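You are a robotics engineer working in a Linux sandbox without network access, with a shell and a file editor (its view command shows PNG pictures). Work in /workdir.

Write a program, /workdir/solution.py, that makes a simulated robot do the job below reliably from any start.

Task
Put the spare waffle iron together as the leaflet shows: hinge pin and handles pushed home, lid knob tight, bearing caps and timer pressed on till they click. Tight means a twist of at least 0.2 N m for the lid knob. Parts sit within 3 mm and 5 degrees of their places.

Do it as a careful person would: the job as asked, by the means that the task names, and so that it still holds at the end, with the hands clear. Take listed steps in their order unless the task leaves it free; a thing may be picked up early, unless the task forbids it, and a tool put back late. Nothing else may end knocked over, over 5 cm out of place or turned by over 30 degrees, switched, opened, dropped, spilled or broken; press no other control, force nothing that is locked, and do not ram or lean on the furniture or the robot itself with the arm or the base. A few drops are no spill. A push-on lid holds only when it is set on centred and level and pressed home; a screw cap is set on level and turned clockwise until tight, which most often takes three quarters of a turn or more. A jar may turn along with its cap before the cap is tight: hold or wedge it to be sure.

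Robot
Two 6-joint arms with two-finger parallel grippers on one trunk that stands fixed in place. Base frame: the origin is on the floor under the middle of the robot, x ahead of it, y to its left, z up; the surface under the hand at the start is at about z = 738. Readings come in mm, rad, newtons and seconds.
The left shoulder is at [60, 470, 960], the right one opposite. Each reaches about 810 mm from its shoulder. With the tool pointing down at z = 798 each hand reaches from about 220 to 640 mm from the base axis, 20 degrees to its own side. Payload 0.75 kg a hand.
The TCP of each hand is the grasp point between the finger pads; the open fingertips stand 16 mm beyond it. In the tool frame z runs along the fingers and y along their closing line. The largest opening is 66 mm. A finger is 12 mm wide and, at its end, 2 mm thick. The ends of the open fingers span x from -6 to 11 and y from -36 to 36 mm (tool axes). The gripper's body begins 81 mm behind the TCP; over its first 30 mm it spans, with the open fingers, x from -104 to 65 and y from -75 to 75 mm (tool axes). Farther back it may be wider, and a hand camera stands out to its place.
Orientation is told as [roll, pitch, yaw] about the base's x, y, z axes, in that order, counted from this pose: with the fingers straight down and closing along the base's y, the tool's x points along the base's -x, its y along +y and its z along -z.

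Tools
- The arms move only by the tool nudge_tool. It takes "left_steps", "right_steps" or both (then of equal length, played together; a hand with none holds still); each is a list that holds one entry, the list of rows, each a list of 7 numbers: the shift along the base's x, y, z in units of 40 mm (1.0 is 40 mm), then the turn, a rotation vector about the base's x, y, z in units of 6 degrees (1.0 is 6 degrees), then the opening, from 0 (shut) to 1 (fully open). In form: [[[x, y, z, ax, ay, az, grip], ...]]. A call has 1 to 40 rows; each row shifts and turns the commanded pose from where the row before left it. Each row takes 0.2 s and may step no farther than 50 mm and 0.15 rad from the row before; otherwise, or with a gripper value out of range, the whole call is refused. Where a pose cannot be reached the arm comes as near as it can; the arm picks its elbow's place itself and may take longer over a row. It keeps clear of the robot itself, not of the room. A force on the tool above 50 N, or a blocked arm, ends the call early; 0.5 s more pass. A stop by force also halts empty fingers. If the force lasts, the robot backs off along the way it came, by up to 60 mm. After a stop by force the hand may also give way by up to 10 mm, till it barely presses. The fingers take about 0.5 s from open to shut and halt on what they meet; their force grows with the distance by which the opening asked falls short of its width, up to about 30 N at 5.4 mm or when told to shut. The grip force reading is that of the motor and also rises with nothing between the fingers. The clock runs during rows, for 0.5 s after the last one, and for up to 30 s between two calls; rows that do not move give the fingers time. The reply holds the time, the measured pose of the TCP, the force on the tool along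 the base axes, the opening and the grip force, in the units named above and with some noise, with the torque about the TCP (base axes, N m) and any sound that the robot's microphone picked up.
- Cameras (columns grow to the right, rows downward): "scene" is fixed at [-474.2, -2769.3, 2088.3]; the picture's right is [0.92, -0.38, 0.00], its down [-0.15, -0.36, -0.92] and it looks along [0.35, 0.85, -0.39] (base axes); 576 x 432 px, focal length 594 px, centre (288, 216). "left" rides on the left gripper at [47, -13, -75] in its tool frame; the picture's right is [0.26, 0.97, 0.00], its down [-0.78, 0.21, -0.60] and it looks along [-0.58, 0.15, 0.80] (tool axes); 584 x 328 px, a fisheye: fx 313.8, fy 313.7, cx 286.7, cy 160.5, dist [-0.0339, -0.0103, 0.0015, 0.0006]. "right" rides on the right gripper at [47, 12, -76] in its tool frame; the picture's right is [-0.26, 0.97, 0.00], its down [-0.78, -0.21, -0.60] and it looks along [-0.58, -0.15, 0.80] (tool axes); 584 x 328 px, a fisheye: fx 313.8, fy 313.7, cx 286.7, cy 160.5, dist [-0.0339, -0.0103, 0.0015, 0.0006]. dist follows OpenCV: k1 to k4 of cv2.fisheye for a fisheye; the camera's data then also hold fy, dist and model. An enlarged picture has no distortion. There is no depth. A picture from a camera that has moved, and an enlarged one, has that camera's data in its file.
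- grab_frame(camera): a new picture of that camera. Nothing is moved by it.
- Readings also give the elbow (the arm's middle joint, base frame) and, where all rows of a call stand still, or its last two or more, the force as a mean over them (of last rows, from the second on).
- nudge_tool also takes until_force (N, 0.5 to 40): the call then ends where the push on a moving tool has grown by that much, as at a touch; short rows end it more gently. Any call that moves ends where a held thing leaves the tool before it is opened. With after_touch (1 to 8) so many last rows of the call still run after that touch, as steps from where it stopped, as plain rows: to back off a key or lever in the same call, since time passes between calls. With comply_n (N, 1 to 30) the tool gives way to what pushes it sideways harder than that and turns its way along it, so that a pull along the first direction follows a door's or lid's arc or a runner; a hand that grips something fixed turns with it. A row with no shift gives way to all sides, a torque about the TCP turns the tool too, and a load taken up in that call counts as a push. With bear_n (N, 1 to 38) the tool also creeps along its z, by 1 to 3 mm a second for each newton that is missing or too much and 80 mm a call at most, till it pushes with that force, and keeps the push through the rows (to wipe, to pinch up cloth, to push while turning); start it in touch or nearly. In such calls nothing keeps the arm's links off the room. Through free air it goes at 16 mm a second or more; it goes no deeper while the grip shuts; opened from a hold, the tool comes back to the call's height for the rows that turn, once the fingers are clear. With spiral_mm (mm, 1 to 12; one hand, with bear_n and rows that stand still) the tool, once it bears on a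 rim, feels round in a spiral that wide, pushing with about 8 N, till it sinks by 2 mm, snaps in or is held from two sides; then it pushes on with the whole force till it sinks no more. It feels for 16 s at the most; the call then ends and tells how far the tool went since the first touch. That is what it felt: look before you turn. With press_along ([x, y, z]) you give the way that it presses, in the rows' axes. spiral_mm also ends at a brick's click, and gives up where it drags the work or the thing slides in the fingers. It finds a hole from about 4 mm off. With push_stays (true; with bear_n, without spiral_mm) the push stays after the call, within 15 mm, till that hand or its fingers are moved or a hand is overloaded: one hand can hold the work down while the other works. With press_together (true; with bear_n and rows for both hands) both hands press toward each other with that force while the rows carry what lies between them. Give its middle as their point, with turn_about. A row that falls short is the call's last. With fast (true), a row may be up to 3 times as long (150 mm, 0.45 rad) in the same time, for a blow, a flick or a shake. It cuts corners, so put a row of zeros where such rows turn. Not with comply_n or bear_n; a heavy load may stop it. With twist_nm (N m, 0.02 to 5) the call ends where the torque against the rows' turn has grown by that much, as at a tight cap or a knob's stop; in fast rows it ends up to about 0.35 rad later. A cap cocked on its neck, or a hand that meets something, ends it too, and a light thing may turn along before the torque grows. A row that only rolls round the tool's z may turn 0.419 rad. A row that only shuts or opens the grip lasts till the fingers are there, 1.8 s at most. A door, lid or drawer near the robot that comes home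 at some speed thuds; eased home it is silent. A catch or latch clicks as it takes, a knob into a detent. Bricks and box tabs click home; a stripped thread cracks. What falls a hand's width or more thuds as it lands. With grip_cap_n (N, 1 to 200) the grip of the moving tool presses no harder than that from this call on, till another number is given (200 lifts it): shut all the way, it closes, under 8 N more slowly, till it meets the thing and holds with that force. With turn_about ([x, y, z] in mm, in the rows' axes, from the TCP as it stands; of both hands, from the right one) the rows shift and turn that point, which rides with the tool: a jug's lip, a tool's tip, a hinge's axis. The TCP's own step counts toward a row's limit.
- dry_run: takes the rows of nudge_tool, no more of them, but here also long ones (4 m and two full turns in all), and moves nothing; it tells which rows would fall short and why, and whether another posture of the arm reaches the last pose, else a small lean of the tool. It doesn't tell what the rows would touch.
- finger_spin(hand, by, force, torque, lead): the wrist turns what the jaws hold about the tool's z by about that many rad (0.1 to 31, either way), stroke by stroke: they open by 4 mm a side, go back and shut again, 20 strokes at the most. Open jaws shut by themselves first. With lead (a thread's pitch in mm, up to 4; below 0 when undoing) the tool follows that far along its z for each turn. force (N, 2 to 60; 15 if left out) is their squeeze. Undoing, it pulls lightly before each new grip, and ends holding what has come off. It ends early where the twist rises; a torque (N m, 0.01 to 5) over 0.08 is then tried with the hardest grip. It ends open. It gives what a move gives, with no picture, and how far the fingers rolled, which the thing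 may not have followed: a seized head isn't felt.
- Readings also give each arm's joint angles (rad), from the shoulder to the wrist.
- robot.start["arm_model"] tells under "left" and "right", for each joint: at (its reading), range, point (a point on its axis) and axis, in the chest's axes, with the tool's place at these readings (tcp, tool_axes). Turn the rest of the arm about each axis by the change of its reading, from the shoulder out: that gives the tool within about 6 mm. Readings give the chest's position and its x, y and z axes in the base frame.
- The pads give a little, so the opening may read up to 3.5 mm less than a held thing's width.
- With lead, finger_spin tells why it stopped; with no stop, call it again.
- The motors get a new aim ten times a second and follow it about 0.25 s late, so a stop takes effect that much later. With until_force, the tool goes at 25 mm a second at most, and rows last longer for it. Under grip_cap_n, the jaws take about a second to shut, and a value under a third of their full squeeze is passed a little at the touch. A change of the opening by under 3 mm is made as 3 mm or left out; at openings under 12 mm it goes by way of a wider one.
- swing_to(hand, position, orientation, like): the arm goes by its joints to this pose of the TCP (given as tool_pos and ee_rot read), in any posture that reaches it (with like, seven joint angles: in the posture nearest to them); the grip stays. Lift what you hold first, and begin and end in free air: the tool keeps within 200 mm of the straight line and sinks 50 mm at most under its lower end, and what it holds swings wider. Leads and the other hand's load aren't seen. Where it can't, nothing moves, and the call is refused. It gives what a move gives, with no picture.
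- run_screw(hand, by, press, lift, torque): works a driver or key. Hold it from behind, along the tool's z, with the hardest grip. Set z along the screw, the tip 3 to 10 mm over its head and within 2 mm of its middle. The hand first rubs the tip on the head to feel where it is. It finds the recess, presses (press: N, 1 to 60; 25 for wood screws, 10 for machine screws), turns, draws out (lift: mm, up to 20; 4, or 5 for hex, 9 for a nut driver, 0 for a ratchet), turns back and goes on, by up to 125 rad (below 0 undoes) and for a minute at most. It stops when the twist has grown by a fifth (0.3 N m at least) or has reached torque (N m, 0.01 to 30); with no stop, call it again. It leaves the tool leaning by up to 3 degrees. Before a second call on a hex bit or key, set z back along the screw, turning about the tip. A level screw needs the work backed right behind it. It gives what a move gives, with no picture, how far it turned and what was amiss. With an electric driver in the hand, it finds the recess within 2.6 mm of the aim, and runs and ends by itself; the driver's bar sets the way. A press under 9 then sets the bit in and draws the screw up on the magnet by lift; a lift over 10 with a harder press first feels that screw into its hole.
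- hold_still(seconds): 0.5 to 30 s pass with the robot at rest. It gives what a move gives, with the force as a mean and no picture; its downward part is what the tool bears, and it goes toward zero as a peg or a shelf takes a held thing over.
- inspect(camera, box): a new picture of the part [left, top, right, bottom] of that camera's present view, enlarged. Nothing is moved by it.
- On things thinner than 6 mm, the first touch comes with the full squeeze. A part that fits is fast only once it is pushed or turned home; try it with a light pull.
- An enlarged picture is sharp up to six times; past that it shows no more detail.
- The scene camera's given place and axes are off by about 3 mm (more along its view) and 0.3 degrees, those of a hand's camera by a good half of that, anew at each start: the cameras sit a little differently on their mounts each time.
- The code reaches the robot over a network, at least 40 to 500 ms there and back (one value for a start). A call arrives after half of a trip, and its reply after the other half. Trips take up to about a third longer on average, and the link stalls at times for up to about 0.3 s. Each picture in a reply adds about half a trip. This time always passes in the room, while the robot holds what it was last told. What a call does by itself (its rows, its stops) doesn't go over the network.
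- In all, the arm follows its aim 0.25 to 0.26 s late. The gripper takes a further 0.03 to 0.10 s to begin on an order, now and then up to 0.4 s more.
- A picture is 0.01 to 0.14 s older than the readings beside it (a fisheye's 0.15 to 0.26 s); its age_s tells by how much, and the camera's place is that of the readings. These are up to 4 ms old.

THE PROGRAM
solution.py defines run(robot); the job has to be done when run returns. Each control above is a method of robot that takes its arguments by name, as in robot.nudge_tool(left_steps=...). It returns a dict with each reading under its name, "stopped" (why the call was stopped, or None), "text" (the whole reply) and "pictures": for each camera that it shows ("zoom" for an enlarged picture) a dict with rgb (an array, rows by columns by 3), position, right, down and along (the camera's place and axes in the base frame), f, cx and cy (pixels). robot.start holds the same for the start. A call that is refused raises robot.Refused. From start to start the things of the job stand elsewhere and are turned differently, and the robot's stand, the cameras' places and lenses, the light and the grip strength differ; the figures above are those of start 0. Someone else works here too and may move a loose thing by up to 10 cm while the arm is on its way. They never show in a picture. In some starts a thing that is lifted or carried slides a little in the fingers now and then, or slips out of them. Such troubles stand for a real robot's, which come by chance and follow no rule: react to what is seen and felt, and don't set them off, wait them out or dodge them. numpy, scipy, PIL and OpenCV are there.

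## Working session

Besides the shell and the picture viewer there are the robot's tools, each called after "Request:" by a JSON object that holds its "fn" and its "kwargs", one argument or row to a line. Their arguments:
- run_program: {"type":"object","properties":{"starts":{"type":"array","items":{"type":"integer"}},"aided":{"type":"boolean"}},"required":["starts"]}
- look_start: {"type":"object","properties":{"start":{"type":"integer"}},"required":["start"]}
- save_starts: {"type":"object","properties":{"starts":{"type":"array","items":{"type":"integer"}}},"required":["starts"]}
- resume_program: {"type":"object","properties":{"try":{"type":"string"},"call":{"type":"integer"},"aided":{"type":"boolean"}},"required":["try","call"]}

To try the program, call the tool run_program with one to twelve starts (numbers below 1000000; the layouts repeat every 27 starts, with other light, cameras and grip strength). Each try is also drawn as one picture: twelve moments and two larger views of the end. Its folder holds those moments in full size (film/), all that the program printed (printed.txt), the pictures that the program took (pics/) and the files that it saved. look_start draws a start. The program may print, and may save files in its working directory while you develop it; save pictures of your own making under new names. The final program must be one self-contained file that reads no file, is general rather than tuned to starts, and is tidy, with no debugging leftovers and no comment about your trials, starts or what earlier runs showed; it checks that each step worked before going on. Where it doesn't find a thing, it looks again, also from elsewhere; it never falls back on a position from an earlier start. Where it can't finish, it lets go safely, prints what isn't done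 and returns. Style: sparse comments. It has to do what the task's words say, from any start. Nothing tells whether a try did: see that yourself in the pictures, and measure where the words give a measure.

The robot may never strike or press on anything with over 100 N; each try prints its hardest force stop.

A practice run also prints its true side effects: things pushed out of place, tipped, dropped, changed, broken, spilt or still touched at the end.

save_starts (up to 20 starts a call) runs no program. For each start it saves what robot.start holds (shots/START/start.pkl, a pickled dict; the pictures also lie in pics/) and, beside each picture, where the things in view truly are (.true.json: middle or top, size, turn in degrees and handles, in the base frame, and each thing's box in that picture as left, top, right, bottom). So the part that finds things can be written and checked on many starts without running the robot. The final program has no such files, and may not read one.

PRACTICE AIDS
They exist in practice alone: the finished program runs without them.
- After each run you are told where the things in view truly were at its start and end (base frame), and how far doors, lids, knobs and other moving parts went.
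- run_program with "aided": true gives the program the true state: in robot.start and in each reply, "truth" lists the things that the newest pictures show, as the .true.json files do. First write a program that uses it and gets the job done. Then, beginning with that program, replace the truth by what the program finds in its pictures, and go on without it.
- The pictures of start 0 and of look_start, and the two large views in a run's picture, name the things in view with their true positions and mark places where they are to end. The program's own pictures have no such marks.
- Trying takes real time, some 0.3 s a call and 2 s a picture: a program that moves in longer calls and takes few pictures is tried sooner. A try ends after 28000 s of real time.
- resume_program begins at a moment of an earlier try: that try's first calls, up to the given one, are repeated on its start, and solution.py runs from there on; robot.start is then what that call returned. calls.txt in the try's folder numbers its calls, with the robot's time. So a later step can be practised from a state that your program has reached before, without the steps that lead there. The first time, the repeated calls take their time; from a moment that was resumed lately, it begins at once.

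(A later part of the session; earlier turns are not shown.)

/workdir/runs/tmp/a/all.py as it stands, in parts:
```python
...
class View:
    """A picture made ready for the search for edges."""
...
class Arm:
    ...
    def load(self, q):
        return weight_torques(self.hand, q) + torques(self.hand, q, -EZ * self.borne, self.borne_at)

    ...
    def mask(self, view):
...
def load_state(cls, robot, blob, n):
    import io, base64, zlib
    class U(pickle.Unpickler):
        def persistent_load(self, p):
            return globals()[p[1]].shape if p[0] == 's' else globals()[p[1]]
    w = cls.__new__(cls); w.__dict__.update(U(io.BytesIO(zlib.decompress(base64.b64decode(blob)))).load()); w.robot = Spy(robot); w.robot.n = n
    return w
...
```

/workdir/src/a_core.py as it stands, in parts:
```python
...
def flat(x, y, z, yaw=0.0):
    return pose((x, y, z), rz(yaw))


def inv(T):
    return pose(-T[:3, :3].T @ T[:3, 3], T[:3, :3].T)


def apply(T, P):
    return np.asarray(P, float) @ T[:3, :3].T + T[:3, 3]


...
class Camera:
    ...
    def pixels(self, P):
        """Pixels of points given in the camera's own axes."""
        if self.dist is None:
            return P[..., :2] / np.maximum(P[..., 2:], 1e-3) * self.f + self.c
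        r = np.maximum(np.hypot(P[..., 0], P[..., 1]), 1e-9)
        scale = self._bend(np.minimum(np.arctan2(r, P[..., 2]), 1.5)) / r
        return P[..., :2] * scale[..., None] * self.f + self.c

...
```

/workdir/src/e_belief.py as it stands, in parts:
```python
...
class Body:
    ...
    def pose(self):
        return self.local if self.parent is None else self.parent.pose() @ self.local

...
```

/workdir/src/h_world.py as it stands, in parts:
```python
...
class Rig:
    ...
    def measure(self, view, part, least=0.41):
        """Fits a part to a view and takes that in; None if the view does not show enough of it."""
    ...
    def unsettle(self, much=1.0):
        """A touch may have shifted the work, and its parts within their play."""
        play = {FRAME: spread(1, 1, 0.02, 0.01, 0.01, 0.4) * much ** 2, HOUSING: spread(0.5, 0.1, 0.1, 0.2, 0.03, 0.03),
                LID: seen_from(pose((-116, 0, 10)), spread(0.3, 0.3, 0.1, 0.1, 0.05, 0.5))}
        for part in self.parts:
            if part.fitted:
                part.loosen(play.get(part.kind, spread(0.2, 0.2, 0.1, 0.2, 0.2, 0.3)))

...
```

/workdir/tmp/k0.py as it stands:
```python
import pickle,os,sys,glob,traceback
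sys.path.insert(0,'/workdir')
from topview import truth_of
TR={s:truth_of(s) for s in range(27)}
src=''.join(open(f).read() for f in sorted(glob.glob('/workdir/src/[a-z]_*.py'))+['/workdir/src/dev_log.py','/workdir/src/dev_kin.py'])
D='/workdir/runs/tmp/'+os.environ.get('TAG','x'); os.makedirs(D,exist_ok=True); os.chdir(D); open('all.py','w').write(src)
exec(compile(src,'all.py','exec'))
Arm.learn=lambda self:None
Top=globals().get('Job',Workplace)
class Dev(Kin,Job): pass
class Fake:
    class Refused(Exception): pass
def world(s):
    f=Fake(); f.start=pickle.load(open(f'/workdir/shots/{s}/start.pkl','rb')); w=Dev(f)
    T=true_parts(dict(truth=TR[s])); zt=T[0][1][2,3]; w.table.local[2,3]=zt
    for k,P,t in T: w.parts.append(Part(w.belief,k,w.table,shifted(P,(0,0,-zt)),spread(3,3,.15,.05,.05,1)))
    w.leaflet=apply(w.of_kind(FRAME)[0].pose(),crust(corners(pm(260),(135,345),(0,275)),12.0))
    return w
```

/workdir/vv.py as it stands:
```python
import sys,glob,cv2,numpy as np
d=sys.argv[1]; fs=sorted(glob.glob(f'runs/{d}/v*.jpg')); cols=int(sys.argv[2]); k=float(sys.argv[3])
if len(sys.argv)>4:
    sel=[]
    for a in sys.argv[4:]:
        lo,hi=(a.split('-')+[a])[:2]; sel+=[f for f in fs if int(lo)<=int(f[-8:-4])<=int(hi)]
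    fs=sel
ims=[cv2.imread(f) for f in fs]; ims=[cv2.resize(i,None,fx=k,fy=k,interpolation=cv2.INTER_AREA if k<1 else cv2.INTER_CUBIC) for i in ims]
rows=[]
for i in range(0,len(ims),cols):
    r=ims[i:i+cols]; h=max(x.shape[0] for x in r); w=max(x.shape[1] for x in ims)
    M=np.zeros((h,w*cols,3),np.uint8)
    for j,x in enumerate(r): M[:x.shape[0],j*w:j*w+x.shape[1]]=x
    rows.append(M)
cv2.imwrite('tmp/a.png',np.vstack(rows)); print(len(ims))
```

Request:
{"fn": "run_program", "kwargs": {
  "starts": [46,49,50,51,73,19],
  "aided": true
}}

```text
start 46: the program ran to its end; ended at 822 s after 478 calls; force stops 0; side effects: none; picture: runs/053_start46/film.png
truly, at the start (base frame, mm): waffle iron frame middle [680.0, -195.0, 796.0], turned -86.0 degrees; drip pan middle [760.0, -642.0, 760.0], turned -115.0 degrees; bearing block middle [437.0, -152.0, 764.0], turned 159.0 degrees; bearing block middle [476.0, -312.0, 764.0], turned 89.0 degrees; iron housing middle [407.0, 137.0, 769.0], turned -84.0 degrees; eared waffle grid middle [665.0, 93.0, 757.0], turned -88.0 degrees; bossed waffle grid middle [733.0, 333.0, 773.0], turned -69.0 degrees; iron lid middle [480.0, -598.0, 767.0], turned -89.0 degrees; hinge pin middle [645.0, -455.0, 754.0], turned -28.0 degrees; iron handle middle [548.0, -303.0, 754.0], turned -95.0 degrees; iron handle middle [509.0, -215.0, 754.0], turned -153.0 degrees; bearing cap middle [531.0, -126.0, 762.0], turned 4.0 degrees; bearing cap middle [405.0, -277.0, 762.0], turned 162.0 degrees; lid knob middle [486.0, -363.0, 755.0], turned -97.0 degrees; clip-on timer middle [755.0, -457.0, 754.0], turned -169.0 degrees
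truly, at the end (base frame, mm): waffle iron frame middle [425.0, -136.0, 796.0], turned -90.0 degrees; drip pan middle [425.0, -135.0, 778.0], turned -90.0 degrees; bearing block middle [383.0, -434.0, 764.0], turned 125.0 degrees; bearing block middle [405.0, -722.0, 764.0], turned 64.0 degrees; iron housing middle [403.0, 246.0, 769.0], turned -118.0 degrees; eared waffle grid middle [665.0, 93.0, 757.0], turned -88.0 degrees; bossed waffle grid middle [733.0, 333.0, 773.0], turned -69.0 degrees; iron lid middle [480.0, -598.0, 767.0], turned -89.0 degrees; hinge pin middle [645.0, -455.0, 754.0], turned -28.0 degrees; iron handle middle [583.0, -418.0, 754.0], turned -175.0 degrees; iron handle middle [394.0, 97.0, 754.0], turned -115.0 degrees; bearing cap middle [482.0, 135.0, 762.0], turned -24.0 degrees; bearing cap middle [551.0, -745.0, 762.0], turned 155.0 degrees; lid knob middle [410.0, -661.0, 755.0], turned -128.0 degrees; clip-on timer middle [755.0, -457.0, 754.0], turned -169.0 degrees
Trying again: the drip pan does not sit in its place.

start 49: the program ran to its end; ended at 760 s after 409 calls; force stops 3, the hardest at 50 N; side effects: none; picture: runs/053_start49/film.png
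truly, at the start (base frame, mm): waffle iron frame middle [615.0, -151.0, 801.0], turned -91.0 degrees; drip pan middle [694.0, -622.0, 765.0], turned -114.0 degrees; bearing block middle [449.0, -39.0, 769.0], turned -43.0 degrees; bearing block middle [347.0, -273.0, 769.0], turned 32.0 degrees; iron housing middle [387.0, 245.0, 774.0], turned -87.0 degrees; eared waffle grid middle [632.0, 145.0, 762.0], turned -91.0 degrees; bossed waffle grid middle [646.0, 377.0, 778.0], turned 116.0 degrees; iron lid middle [374.0, -553.0, 772.0], turned -90.0 degrees; hinge pin middle [373.0, -323.0, 759.0], turned 90.0 degrees; iron handle middle [642.0, -411.0, 759.0], turned -27.0 degrees; iron handle middle [554.0, -408.0, 759.0], turned -80.0 degrees; bearing cap middle [391.0, -21.0, 767.0], turned -13.0 degrees; bearing cap middle [457.0, -249.0, 767.0], turned 138.0 degrees; lid knob middle [284.0, -186.0, 760.0], turned -87.0 degrees; clip-on timer middle [377.0, -204.0, 759.0], turned 120.0 degrees
truly, at the end (base frame, mm): waffle iron frame middle [375.0, -130.0, 801.0], turned -93.0 degrees; drip pan middle [374.0, -130.0, 783.0], turned -93.0 degrees; bearing block middle [296.0, -690.0, 769.0], turned -120.0 degrees; bearing block middle [528.0, -482.0, 769.0], turned -90.0 degrees; iron housing middle [376.0, 255.0, 774.0], turned -122.0 degrees; eared waffle grid middle [632.0, 145.0, 762.0], turned -91.0 degrees; bossed waffle grid middle [646.0, 377.0, 778.0], turned 116.0 degrees; iron lid middle [374.0, -553.0, 772.0], turned -90.0 degrees; hinge pin middle [466.0, -663.0, 759.0], turned 61.0 degrees; iron handle middle [642.0, -411.0, 759.0], turned -27.0 degrees; iron handle middle [554.0, -408.0, 759.0], turned -80.0 degrees; bearing cap middle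 [396.0, 147.0, 767.0], turned -92.0 degrees; bearing cap middle [496.0, -602.0, 767.0], turned 150.0 degrees; lid knob middle [445.0, -711.0, 760.0], turned 176.0 degrees; clip-on timer middle [478.0, -374.0, 759.0], turned 180.0 degrees
Trying again: the frame has moved.
Trying again: the right hand was stopped on its way.

start 50: the program ran to its end; ended at 864 s after 419 calls; force stops 0; side effects: none; picture: runs/053_start50/film.png
truly, at the start (base frame, mm): waffle iron frame middle [597.0, -172.0, 789.0], turned -89.0 degrees; drip pan middle [677.0, -580.0, 753.0], turned 143.0 degrees; bearing block middle [443.0, -343.0, 757.0], turned -176.0 degrees; bearing block middle [443.0, -58.0, 757.0], turned -133.0 degrees; iron housing middle [378.0, 196.0, 761.0], turned -91.0 degrees; eared waffle grid middle [614.0, 120.0, 749.0], turned -92.0 degrees; bossed waffle grid middle [669.0, 347.0, 766.0], turned 25.0 degrees; iron lid middle [384.0, -603.0, 760.0], turned -98.0 degrees; hinge pin middle [301.0, -261.0, 747.0], turned -85.0 degrees; iron handle middle [448.0, -262.0, 747.0], turned -88.0 degrees; iron handle middle [363.0, -202.0, 747.0], turned -176.0 degrees; bearing cap middle [312.0, -80.0, 755.0], turned 126.0 degrees; bearing cap middle [385.0, -145.0, 755.0], turned 111.0 degrees; lid knob middle [278.0, -323.0, 747.0], turned 122.0 degrees; clip-on timer middle [270.0, -165.0, 747.0], turned 59.0 degrees
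truly, at the end (base frame, mm): waffle iron frame middle [362.0, -132.0, 789.0], turned -90.0 degrees; drip pan middle [363.0, -131.0, 771.0], turned -90.0 degrees; bearing block middle [476.0, -386.0, 757.0], turned 91.0 degrees; bearing block middle [348.0, -407.0, 757.0], turned 121.0 degrees; iron housing middle [368.0, 248.0, 761.0], turned -122.0 degrees; eared waffle grid middle [614.0, 120.0, 749.0], turned -92.0 degrees; bossed waffle grid middle [669.0, 347.0, 766.0], turned 25.0 degrees; iron lid middle [384.0, -603.0, 760.0], turned -98.0 degrees; hinge pin middle [495.0, -666.0, 747.0], turned -89.0 degrees; iron handle middle [295.0, -719.0, 747.0], turned 121.0 degrees; iron handle middle [529.0, -434.0, 747.0], turned -179.0 degrees; bearing cap middle [531.0, 371.0, 755.0], turned -180.0 degrees; bearing cap middle [308.0, -652.0, 755.0], turned -118.0 degrees; lid knob middle [426.0, -717.0, 747.0], turned 69.0 degrees; clip-on timer middle [495.0, -725.0, 747.0], turned 1.0 degrees

start 51: the program ran to its end; ended at 852 s after 371 calls; force stops 1, the hardest at 50 N; side effects: none; picture: runs/053_start51/film.png
truly, at the start (base frame, mm): waffle iron frame middle [633.0, -211.0, 801.0], turned -84.0 degrees; drip pan middle [691.0, -685.0, 765.0], turned -79.0 degrees; bearing block middle [437.0, -111.0, 769.0], turned -101.0 degrees; bearing block middle [483.0, -187.0, 769.0], turned -83.0 degrees; iron housing middle [367.0, 201.0, 774.0], turned -83.0 degrees; eared waffle grid middle [614.0, 105.0, 762.0], turned -84.0 degrees; bossed waffle grid middle [598.0, 346.0, 778.0], turned -77.0 degrees; iron lid middle [440.0, -622.0, 772.0], turned -85.0 degrees; hinge pin middle [359.0, -319.0, 759.0], turned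 -109.0 degrees; iron handle middle [478.0, -350.0, 759.0], turned -101.0 degrees; iron handle middle [589.0, -448.0, 759.0], turned -9.0 degrees; bearing cap middle [454.0, -45.0, 767.0], turned -74.0 degrees; bearing cap middle [315.0, -118.0, 767.0], turned -178.0 degrees; lid knob middle [429.0, -172.0, 760.0], turned 180.0 degrees; clip-on timer middle [705.0, -468.0, 759.0], turned -68.0 degrees
truly, at the end (base frame, mm): waffle iron frame middle [398.0, -135.0, 801.0], turned -84.0 degrees; drip pan middle [397.0, -134.0, 783.0], turned -84.0 degrees; bearing block middle [347.0, -453.0, 769.0], turned -54.0 degrees; bearing block middle [383.0, -690.0, 769.0], turned -83.0 degrees; iron housing middle [370.0, 231.0, 774.0], turned -115.0 degrees; eared waffle grid middle [614.0, 105.0, 762.0], turned -84.0 degrees; bossed waffle grid middle [598.0, 346.0, 778.0], turned -77.0 degrees; iron lid middle [440.0, -622.0, 772.0], turned -85.0 degrees; hinge pin middle [520.0, -464.0, 759.0], turned -143.0 degrees; iron handle middle [392.0, -768.0, 759.0], turned 97.0 degrees; iron handle middle [589.0, -448.0, 759.0], turned -9.0 degrees; bearing cap middle [418.0, 125.0, 767.0], turned 96.0 degrees; bearing cap middle [510.0, -765.0, 767.0], turned -173.0 degrees; lid knob middle [503.0, -697.0, 760.0], turned 136.0 degrees; clip-on timer middle [705.0, -468.0, 759.0], turned -68.0 degrees

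start 73: the program ran to its end; ended at 750 s after 364 calls; force stops 0; side effects: none; picture: runs/053_start73/film.png
truly, at the start (base frame, mm): waffle iron frame middle [680.0, -195.0, 796.0], turned -86.0 degrees; drip pan middle [760.0, -642.0, 760.0], turned -115.0 degrees; bearing block middle [437.0, -152.0, 764.0], turned 159.0 degrees; bearing block middle [476.0, -312.0, 764.0], turned 89.0 degrees; iron housing middle [407.0, 137.0, 769.0], turned -84.0 degrees; eared waffle grid middle [665.0, 93.0, 757.0], turned -88.0 degrees; bossed waffle grid middle [733.0, 333.0, 773.0], turned -69.0 degrees; iron lid middle [480.0, -598.0, 767.0], turned -89.0 degrees; hinge pin middle [645.0, -455.0, 754.0], turned -28.0 degrees; iron handle middle [548.0, -303.0, 754.0], turned -95.0 degrees; iron handle middle [509.0, -215.0, 754.0], turned -153.0 degrees; bearing cap middle [531.0, -126.0, 762.0], turned 4.0 degrees; bearing cap middle [405.0, -277.0, 762.0], turned 162.0 degrees; lid knob middle [486.0, -363.0, 755.0], turned -97.0 degrees; clip-on timer middle [755.0, -457.0, 754.0], turned -169.0 degrees
truly, at the end (base frame, mm): waffle iron frame middle [437.0, -127.0, 796.0], turned -86.0 degrees; drip pan middle [846.0, -646.0, 760.0], turned -115.0 degrees; bearing block middle [381.0, -425.0, 764.0], turned 94.0 degrees; bearing block middle [414.0, -724.0, 764.0], turned 64.0 degrees; iron housing middle [404.0, 243.0, 769.0], turned -118.0 degrees; eared waffle grid middle [665.0, 93.0, 757.0], turned -88.0 degrees; bossed waffle grid middle [733.0, 333.0, 773.0], turned -69.0 degrees; iron lid middle [480.0, -598.0, 767.0], turned -89.0 degrees; hinge pin middle [568.0, -360.0, 754.0], turned -86.0 degrees; iron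 handle middle [561.0, -412.0, 754.0], turned -176.0 degrees; iron handle middle [394.0, 97.0, 754.0], turned -117.0 degrees; bearing cap middle [473.0, 123.0, 762.0], turned -22.0 degrees; bearing cap middle [544.0, -741.0, 762.0], turned 156.0 degrees; lid knob middle [419.0, -663.0, 755.0], turned -155.0 degrees; clip-on timer middle [755.0, -457.0, 754.0], turned -169.0 degrees
Trying again: the drip pan is not where it was.
Trying again: no way to move the drip pan.
Trying again: no way to move the drip pan.
Trying again: no way to move the drip pan.
Trying again: no way to move the drip pan.

start 19: the program ran to its end; ended at 863 s after 431 calls; force stops 0; side effects: none; picture: runs/053_start19/film.png
truly, at the start (base frame, mm): waffle iron frame middle [680.0, -195.0, 796.0], turned -86.0 degrees; drip pan middle [760.0, -642.0, 760.0], turned -115.0 degrees; bearing block middle [437.0, -152.0, 764.0], turned 159.0 degrees; bearing block middle [476.0, -312.0, 764.0], turned 89.0 degrees; iron housing middle [407.0, 137.0, 769.0], turned -84.0 degrees; eared waffle grid middle [665.0, 93.0, 757.0], turned -88.0 degrees; bossed waffle grid middle [733.0, 333.0, 773.0], turned -69.0 degrees; iron lid middle [480.0, -598.0, 767.0], turned -89.0 degrees; hinge pin middle [645.0, -455.0, 754.0], turned -28.0 degrees; iron handle middle [548.0, -303.0, 754.0], turned -95.0 degrees; iron handle middle [509.0, -215.0, 754.0], turned -153.0 degrees; bearing cap middle [531.0, -126.0, 762.0], turned 4.0 degrees; bearing cap middle [405.0, -277.0, 762.0], turned 162.0 degrees; lid knob middle [486.0, -363.0, 755.0], turned -97.0 degrees; clip-on timer middle [755.0, -457.0, 754.0], turned -169.0 degrees
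truly, at the end (base frame, mm): waffle iron frame middle [425.0, -141.0, 796.0], turned -88.0 degrees; drip pan middle [424.0, -140.0, 778.0], turned -88.0 degrees; bearing block middle [382.0, -432.0, 764.0], turned 125.0 degrees; bearing block middle [406.0, -740.0, 764.0], turned 65.0 degrees; iron housing middle [403.0, 234.0, 769.0], turned -117.0 degrees; eared waffle grid middle [665.0, 93.0, 757.0], turned -88.0 degrees; bossed waffle grid middle [733.0, 333.0, 773.0], turned -69.0 degrees; iron lid middle [480.0, -598.0, 767.0], turned -89.0 degrees; hinge pin middle [645.0, -455.0, 754.0], turned -28.0 degrees; iron handle middle [581.0, -418.0, 754.0], turned -175.0 degrees; iron handle middle [404.0, 100.0, 754.0], turned -115.0 degrees; bearing cap middle [481.0, 117.0, 762.0], turned -30.0 degrees; bearing cap middle [546.0, -740.0, 762.0], turned -25.0 degrees; lid knob middle [410.0, -662.0, 755.0], turned -123.0 degrees; clip-on timer middle [755.0, -457.0, 754.0], turned -169.0 degrees
```

```bash
cd /workdir && grep -h -A1 "!! call" runs/053_start49/out.txt runs/053_start51/out.txt | grep -v "^--\|    v[0-9]" | cut -c1-330 | tail -14; sed -n '/attempt done=0 drip/,$p' runs/053_start46/out.txt | grep "frame \|drip pan\|REPORT\|TROUBLE\|==" | cut -c1-150 | head -52
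```

```text
   !! call 337 nudge_tool {'stopped': 'stopped in row 7 (right hand): the force on the tool passed its limit at 50 N (the readings are from after the stop); the commanded pose is now the measured one'}
   STOP q [-0.2   0.92  0.96 -0.02  1.29 -1.4 ] at (598.3 -591.5 804.2 | 175.6 -1.1 -114.7) f [-2.6  0.9 -2.1]
   !! call 341 nudge_tool {'stopped': 'stopped in row 7 (right hand): the force on the tool passed its limit at 50 N (the readings are from after the stop); the commanded pose is now the measured one'}
   STOP q [-0.2   0.92  0.93 -0.01  1.37 -1.4 ] at (590.4 -589.4 814.8 | 172.8 -1.6 -114.6) f [-12.8   1.8  -2.6]
   !! call 343 nudge_tool {'stopped': 'stopped in row 5 (right hand): the force on the tool passed its limit at 50 N (the readings are from after the stop); the commanded pose is now the measured one'}
   STOP q [-0.19  0.9   1.07 -0.05  1.17 -1.39] at (592.4 -592.6 782.3 | 177.8 -2.4 -114.4) f [-10.6   2.1  -3.3]
   !! call 332 nudge_tool {'stopped': 'stopped in row 13 (right hand): the force on the tool passed its limit at 50 N (the readings are from after the stop); the commanded pose is now the measured one'}
   STOP q [-0.14  0.99  0.78 -0.19  1.39 -1.89] at (627.1 -583.0 819.3 | 176.5 -9.1 -77.4) f [-16.6   2.6  -2.4]
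#### attempt done=0 drip pan c343 t602 cpu67
== take drip pan right c343 r 675 tilt 30 slant 0
    v345 r drip pan      ok  m0.69 n138 s 8.8 d(2.7 -2.5 -1.3 | 0.1 0.1 -0.4) err [-5.44 -1.33  0.81] -0.7
    v356 r drip pan      ok  m0.82 n 63 s 8.1 d(2.0 -1.6 4.0 | -3.9 1.0 1.2) err [-3.78 -1.68 14.05] 1.1
    v358 r drip pan      ok  m0.72 n 67 s 8.0 d(-0.5 -2.2 -1.5 | 1.8 -1.4 -0.9) err [-3.8  -4.39 14.79] -0.1
    v372 r drip pan      ok  m0.73 n177 s11.2 d(-1.2 7.3 0.9 | 0.1 -0.2 -0.4) err [-5.98 -1.76  0.94] -0.1
== take drip pan right c372 r 574 tilt 0 slant 0
    v374 r drip pan      ok  m0.77 n375 s14.0 d(-1.7 -2.2 -1.9 | 0.0 -0.0 0.0) err [-6.51 -3.08  0.75] -0.1
    v385 r drip pan      ok  m0.65 n108 s 1.3 d(-0.7 0.8 -0.6 | 2.3 2.1 -0.0) err [-7.96 -2.15  6.79] -0.5
    v389 r drip pan      ok  m0.70 n108 s 0.2 d(0.2 0.4 0.1 | 0.5 -0.6 -0.0) err [-5.41  0.54  8.51] -0.3
    v389 r frame         ok  m0.70 n 50 s 3.0 d(-0.3 -0.7 -0.5 | 0.1 0.0 -0.2) err [-5.43 -0.98  1.05] -0.2
    v390 l drip pan      ok  m0.65 n367 s14.1 d(-1.9 -1.1 -2.6 | -0.8 -0.7 0.1) err [-4.73  0.58  7.25] -0.4
    v390 l frame         ok  m0.69 n333 s11.5 d(-1.9 0.2 1.6 | -0.1 -0.2 0.3) err [-5.56  0.23  1.34] -0.1
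    v394 r drip pan      ok  m0.72 n107 s 1.8 d(-0.2 0.4 0.6 | 0.4 0.4 0.0) err [-4.99 -0.45  3.95] -0.4
    v394 r frame         ok  m0.62 n 72 s 1.6 d(0.0 0.1 -0.2 | 0.0 0.0 -0.0) err [-5.49  0.16  1.28] -0.0
    v395 l drip pan      ok  m0.70 n365 s15.9 d(-1.1 -0.2 -1.6 | -0.9 -0.1 0.1) err [-4.8  -0.35  3.45] -0.4
    v395 l frame         ok  m0.76 n311 s 4.4 d(-0.7 0.3 0.9 | 0.0 -0.1 0.1) err [-5.52  0.36  1.39] -0.0
    v403 r drip pan      ok  m0.74 n 94 s 7.2 d(-1.0 -1.5 -2.5 | -1.3 4.2 -0.4) err [-3.33 -0.88 -0.82] -0.5
    v403 r frame         ok  m0.55 n 67 s 2.7 d(0.0 -0.1 -0.3 | 0.1 0.0 -0.0) err [-5.54  0.41  1.22] -0.1
    v404 l drip pan      ok  m0.62 n361 s16.8 d(-0.6 0.6 -2.6 | -0.2 -1.1 0.3) err [-3.11 -0.29 -1.82] -0.4
    v404 l frame         ok  m0.67 n302 s 2.6 d(-0.5 0.3 0.5 | 0.1 -0.1 0.0) err [-5.54  0.45  1.39] -0.1
   REPORT c404 drip pan vs seat (-1.7 -1.4 -3.2 | -1.5 3.4 -0.4) truth [424.0, -137.0, 778.0] z[762.0, 794.0] yaw -90.0 tilt 0
    v411 r drip pan      ok  m0.75 n 96 s 0.5 d(0.0 -0.7 0.3 | -0.5 0.4 -0.1) err [-2.92  0.03 -1.43] -0.6
    v411 r frame         ok  m0.63 n 64 s 4.8 d(0.0 -0.4 -0.2 | 0.1 0.0 0.0) err [-5.85  0.45  1.3 ] -0.0
    v412 l drip pan      ok  m0.59 n362 s14.2 d(-1.3 0.4 -1.4 | 0.3 -0.5 0.2) err [-2.89 -0.04 -1.64] -0.5
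    v412 l frame         ok  m0.69 n302 s 3.1 d(-0.4 0.5 0.4 | 0.0 -0.1 -0.0) err [-5.71  0.53  1.42] -0.1
   REPORT c412 drip pan vs seat (-0.6 -1.9 -3.0 | -1.8 3.3 -0.5) truth [424.0, -136.0, 779.0] z[762.0, 796.0] yaw -90.0 tilt 0
    v418 r drip pan      ok  m0.74 n 93 s 0.6 d(0.3 -0.6 0.5 | -0.9 0.2 -0.2) err [-2.36  0.24 -1.68] -0.7
    v418 r frame         ok  m0.63 n 65 s 2.7 d(0.1 0.1 -0.2 | 0.0 0.0 0.0) err [-5.66  0.5   1.33] -0.0
    v419 l drip pan      ok  m0.56 n362 s14.5 d(-1.4 0.3 -0.4 | 0.6 -0.3 0.1) err [-2.51 -0.15 -1.37] -0.7
    v419 l frame         ok  m0.67 n303 s 1.5 d(-0.5 0.3 0.3 | 0.0 -0.1 -0.0) err [-5.57  0.7   1.43] -0.1
   REPORT c419 drip pan vs seat (-0.8 -2.1 -1.8 | -2.4 3.1 -0.7) truth [424.0, -136.0, 780.0] z[763.0, 798.0] yaw -90.0 tilt 1
    v428 r frame         ok  m0.65 n310 s 5.1 d(0.3 0.7 0.1 | -0.1 -0.0 0.1) err [-4.93  0.52  1.51] -0.0
    v428 r drip pan      ok  m0.71 n255 s12.2 d(1.1 -0.1 -8.9 | -4.2 1.0 -1.5) err [-4.1   0.36 -6.83] -1.4
    v429 l frame         ok  m0.69 n294 s 1.7 d(-0.3 -0.3 0.3 | 0.0 -0.1 -0.0) err [-5.2   0.64  1.47] -0.1
    v429 l drip pan      ok  m0.53 n293 s11.2 d(-1.4 -0.5 -1.4 | -0.4 -1.0 0.8) err [-3.66 -0.05 -7.43] -0.9
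   REPORT c429 drip pan vs seat (0.3 -0.6 -9.0 | -4.2 0.3 -0.8) truth [424.0, -135.0, 778.0] z[762.0, 794.0] yaw -90.0 tilt 0
    v432 l frame         ok  m0.70 n292 s 1.2 d(-0.4 -0.3 0.2 | 0.0 -0.0 -0.1) err [-5.57  0.77  1.55] -0.2
    v432 l drip pan      ok  m0.66 n292 s14.7 d(-2.0 -1.1 -1.4 | 1.0 -2.0 1.6) err [-2.85 -1.07 -7.93] 0.5
    v433 r frame         ok  m0.74 n319 s 4.0 d(0.7 1.0 0.6 | -0.0 0.0 0.0) err [-5.12  0.29  1.63] -0.1
    v433 r drip pan      ok  m0.56 n348 s19.2 d(-0.8 0.3 0.2 | -0.8 -0.1 1.4) err [-2.63 -1.6  -7.9 ] 1.3
   REPORT c433 drip pan vs seat (-0.9 -1.5 -9.6 | -3.8 -1.5 1.5) truth [424.0, -135.0, 778.0] z[762.0, 794.0] yaw -90.0 tilt 0
    v435 l frame         ok  m0.65 n324 s 0.6 d(-0.3 0.2 0.6 | 0.0 -0.0 -0.1) err [-4.89  0.48  1.73] -0.2
    v435 l drip pan      ok  m0.60 n341 s 7.0 d(1.1 -0.5 -0.0 | -0.3 -1.3 1.7) err [-2.02 -0.47 -7.86] 2.9
    v436 r frame         ok  m0.73 n319 s 1.0 d(0.4 0.1 0.2 | -0.1 0.0 -0.0) err [-4.76  0.29  1.71] -0.2
    v436 r drip pan      ok  m0.58 n348 s 3.3 d(-0.3 0.8 0.3 | -0.3 0.1 0.1) err [-2.32 -0.71 -7.91] 3.0
   REPORT c436 drip pan vs seat (0.0 -1.6 -9.6 | -4.3 -2.5 3.2) truth [424.0, -135.0, 778.0] z[762.0, 794.0] yaw -90.0 tilt 0
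TROUBLE c436 Trouble('the drip pan does not sit in its place') | <lambda> do_step fit_pan insist
    v438 r frame         ok  m0.70 n164 s 0.4 d(0.1 -0.1 -0.3 | -0.0 0.0 0.1) err [-4.97  0.08  1.7 ] -0.1
== take drip pan right c438 r 562 tilt 5 slant 0
    v440 r drip pan      ok  m0.69 n212 s 3.5 d(1.6 -0.7 0.9 | 0.1 0.1 -2.2) err [-1.9   0.74 -7.62] 0.8
    v440 r frame         ok  m0.74 n258 s 7.2 d(-0.4 -0.3 -0.5 | -0.1 -0.1 -0.4) err [-4.85  0.26  1.7 ] -0.3
```

```bash
cd /workdir && rm -f tmp/a.png; python vv.py 053_start46 2 1.3 428 429 433 432; cat tmp/st.py | head -40; ls runs/053_start46/*.pkl; grep -n "stopped\b" runs/0[45]*/out.txt | grep "50 N" | cut -d: -f1 | uniq -c
```

```text
4
exec(open('/workdir/tmp/k0.py').read())
import io, base64, zlib
def state(run, name):
    f = sorted(glob.glob(f'/workdir/runs/{run}/state_{name}_*.pkl'), key=lambda f: int(f[:-4].split('_')[-1]))[-1]
    r = Fake(); r.start = {}
    return load_state(Full, r, base64.b64encode(zlib.compress(open(f,'rb').read(),1)), 0)
runs/053_start46/moves.pkl
runs/053_start46/state_over_473.pkl
runs/053_start46/state_over_476.pkl
runs/053_start46/state_pan_470.pkl
runs/053_start46/state_s0_343.pkl
runs/053_start46/state_table_81.pkl
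runs/053_start46/views.pkl
     23 runs/043_start2/out.txt
     42 runs/043_start22/out.txt
      5 runs/044_start1/out.txt
      1 runs/044_start12/out.txt
     15 runs/044_start17/out.txt
     10 runs/044_start19/out.txt
     14 runs/044_start5/out.txt
      3 runs/044_start6/out.txt
      2 runs/044_start9/out.txt
      3 runs/053_start49/out.txt
      1 runs/053_start51/out.txt
```

View /workdir/tmp/a.png

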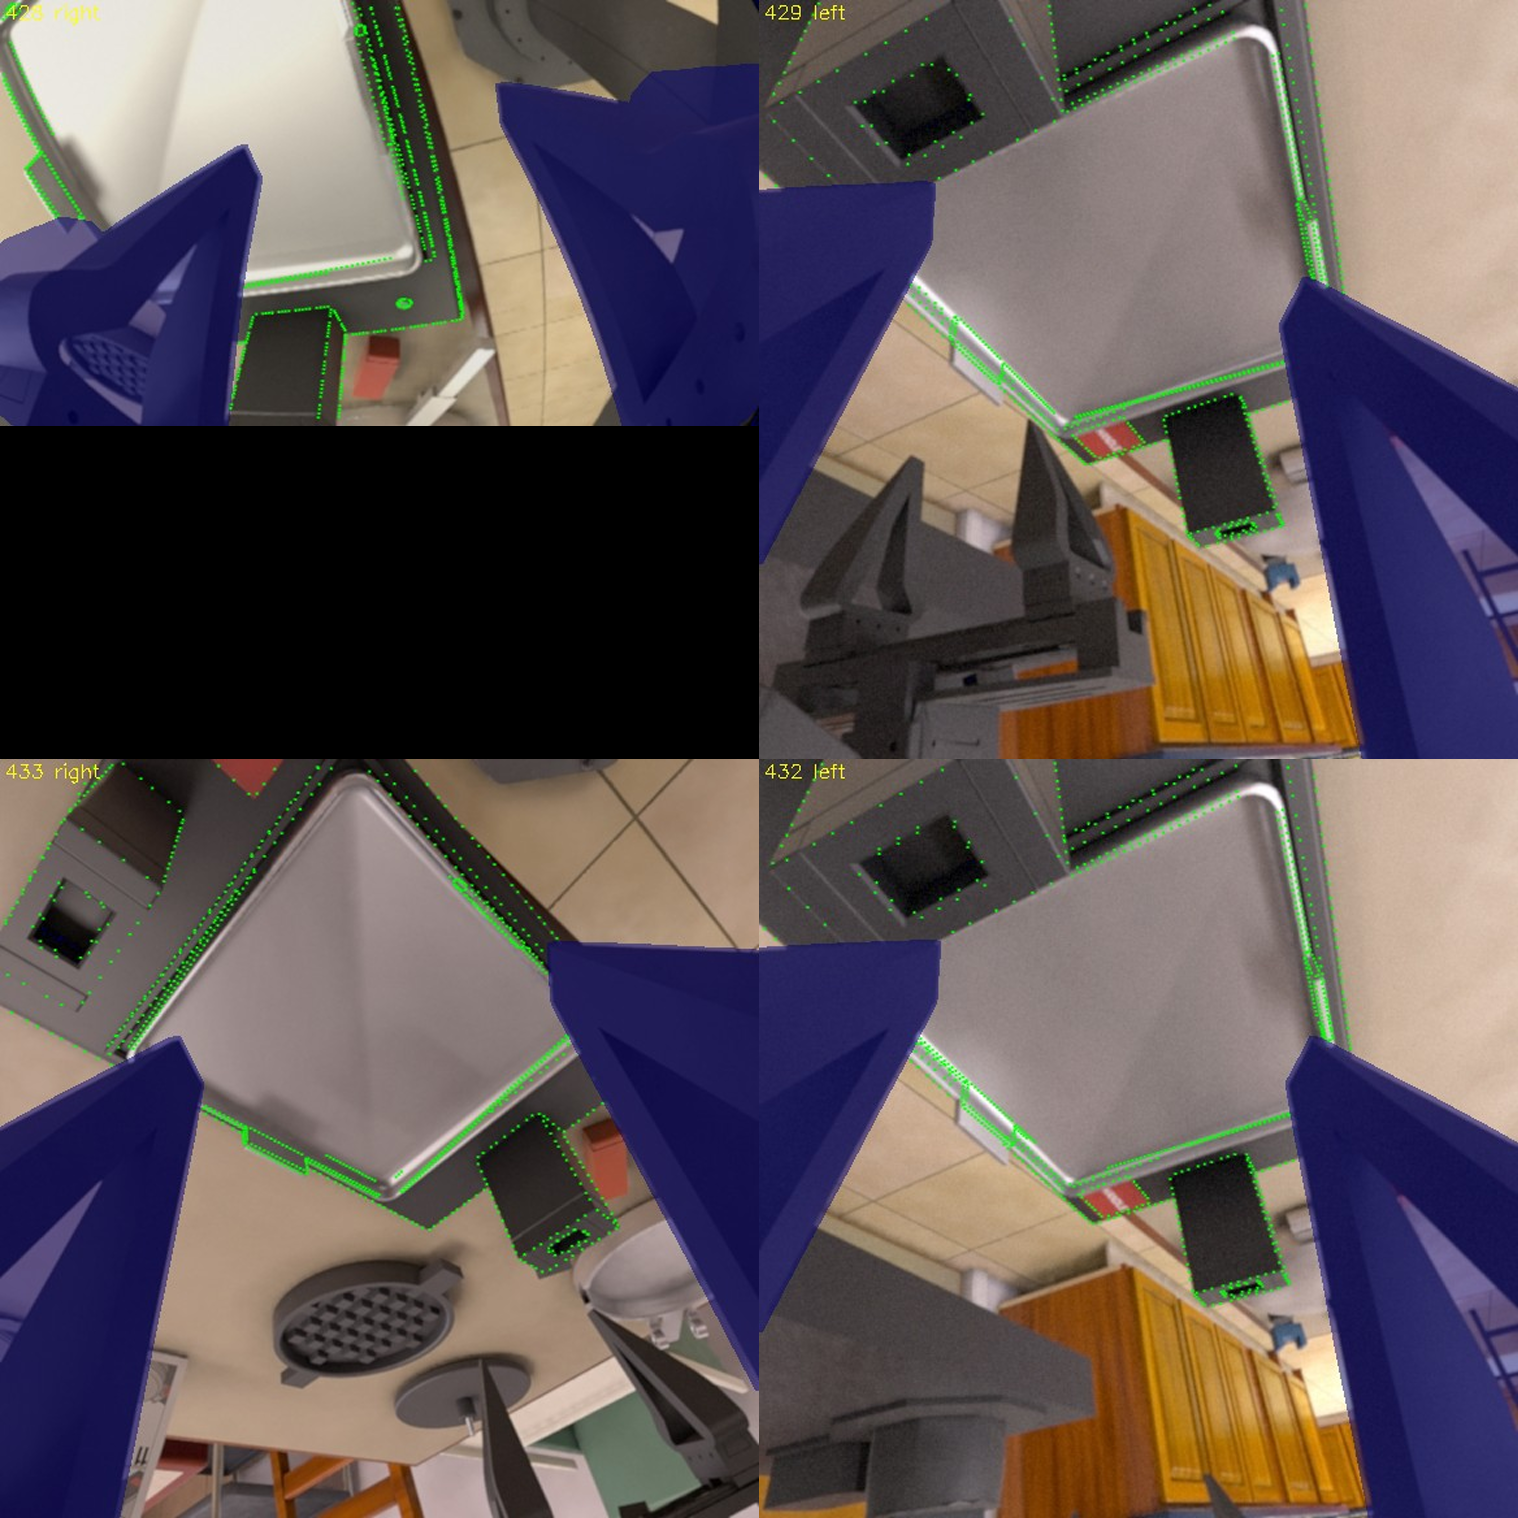

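```bash
cd /workdir && cat tmp/k0.py | head -12; cat > tmp/pn.py <<'EOF'
exec(open('/workdir/tmp/st.py').read())
import os, json
def picmap(run):
    d='/workdir/runs/'+run
    calls=[int(l.split()[0]) for l in open(d+'/calls.txt') if l.split()[-1] in('grab_frame','inspect')]
    pics=sorted(glob.glob(d+'/pics/*.png'),key=lambda f:int(os.path.basename(f).split('_')[0]))[3:]
    return dict(zip(calls,pics))
def view_of(w,f):
    pic=json.load(open(f[:-4]+'.json')); pic['rgb']=cv2.imread(f)[...,::-1].copy()
    arm=min(w.arms,key=lambda a:np.linalg.norm(a.eye.pose()[:3,3]-pic['position']))
    v=View(pic); v.arm=arm; arm.mask(v); return v
def cases(runs):
    for run in runs:
        pm_=picmap(run)
        for f in sorted(glob.glob(f'/workdir/runs/{run}/state_s1_*.pkl')+glob.glob(f'/workdir/runs/{run}/state_pan_*.pkl')+glob.glob(f'/workdir/runs/{run}/state_over_*.pkl')):
            n=int(f[:-4].split('_')[-1]); r=Fake(); r.start={}
            w=load_state(Full,r,base64.b64encode(zlib.compress(open(f,'rb').read(),1)),0)
            yield run,n,w,[view_of(w,pm_[k]) for k in (n-1,n) if k in pm_]
EOF
cat > tmp/pn1.py <<'EOF'
exec(open('/workdir/tmp/pn.py').read())
out=[]
for run,n,w,views in cases(['053_start46','053_start49','053_start50']):
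    if len(views)==2: continue
    v=views[0]; w.unsettle(2); w.measure(v,w.frame); w.measure(v,w.frame)
    C=inv(v.arm.eye.pose())@w.frame.pose()@flat(0,0,18)
    s=2.2; X,Y=np.meshgrid(np.arange(-118,118,1/s),np.arange(108,-108,-1/s))
    uv=v.cam.pixels(apply(C,np.dstack([X,Y,0*X+16.3]))).astype(np.float32)
    im=cv2.remap(v.rgb,uv[...,0],uv[...,1],cv2.INTER_CUBIC); im=(255*(im/255.)**0.7).astype(np.uint8)
    for x in np.arange(-100,101,10):
        for y in (-90,90): cv2.circle(im,(round((x+118)*s),round((108-y)*s)),1,(255,0,0),-1)
    for y in np.arange(-90,91,10):
        for x in (-100,100): cv2.circle(im,(round((x+118)*s),round((108-y)*s)),1,(255,0,0),-1)
    print(run,n,inv(C)[:3,3].round()); out.append(im[...,::-1])
cv2.imwrite('/workdir/tmp/a.png',np.vstack([np.hstack(out[0::2]),np.hstack(out[1::2])]))
EOF
rm -f tmp/a.png; python tmp/pn1.py
```

```text
import pickle,os,sys,glob,traceback
sys.path.insert(0,'/workdir')
from topview import truth_of
TR={s:truth_of(s) for s in range(27)}
src=''.join(open(f).read() for f in sorted(glob.glob('/workdir/src/[a-z]_*.py'))+['/workdir/src/dev_log.py','/workdir/src/dev_kin.py'])
D='/workdir/runs/tmp/'+os.environ.get('TAG','x'); os.makedirs(D,exist_ok=True); os.chdir(D); open('all.py','w').write(src)
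exec(compile(src,'all.py','exec'))
Arm.learn=lambda self:None
Top=globals().get('Job',Workplace)
class Dev(Kin,Job): pass
class Fake:
    class Refused(Exception): pass
053_start46 473 [ 91. -96. 406.]
053_start46 476 [-159. -157.  360.]
053_start49 404 [  78. -211.  360.]
053_start49 407 [-217.  -60.  358.]
053_start50 414 [ 123. -186.  359.]
053_start50 417 [-121. -192.  357.]
```

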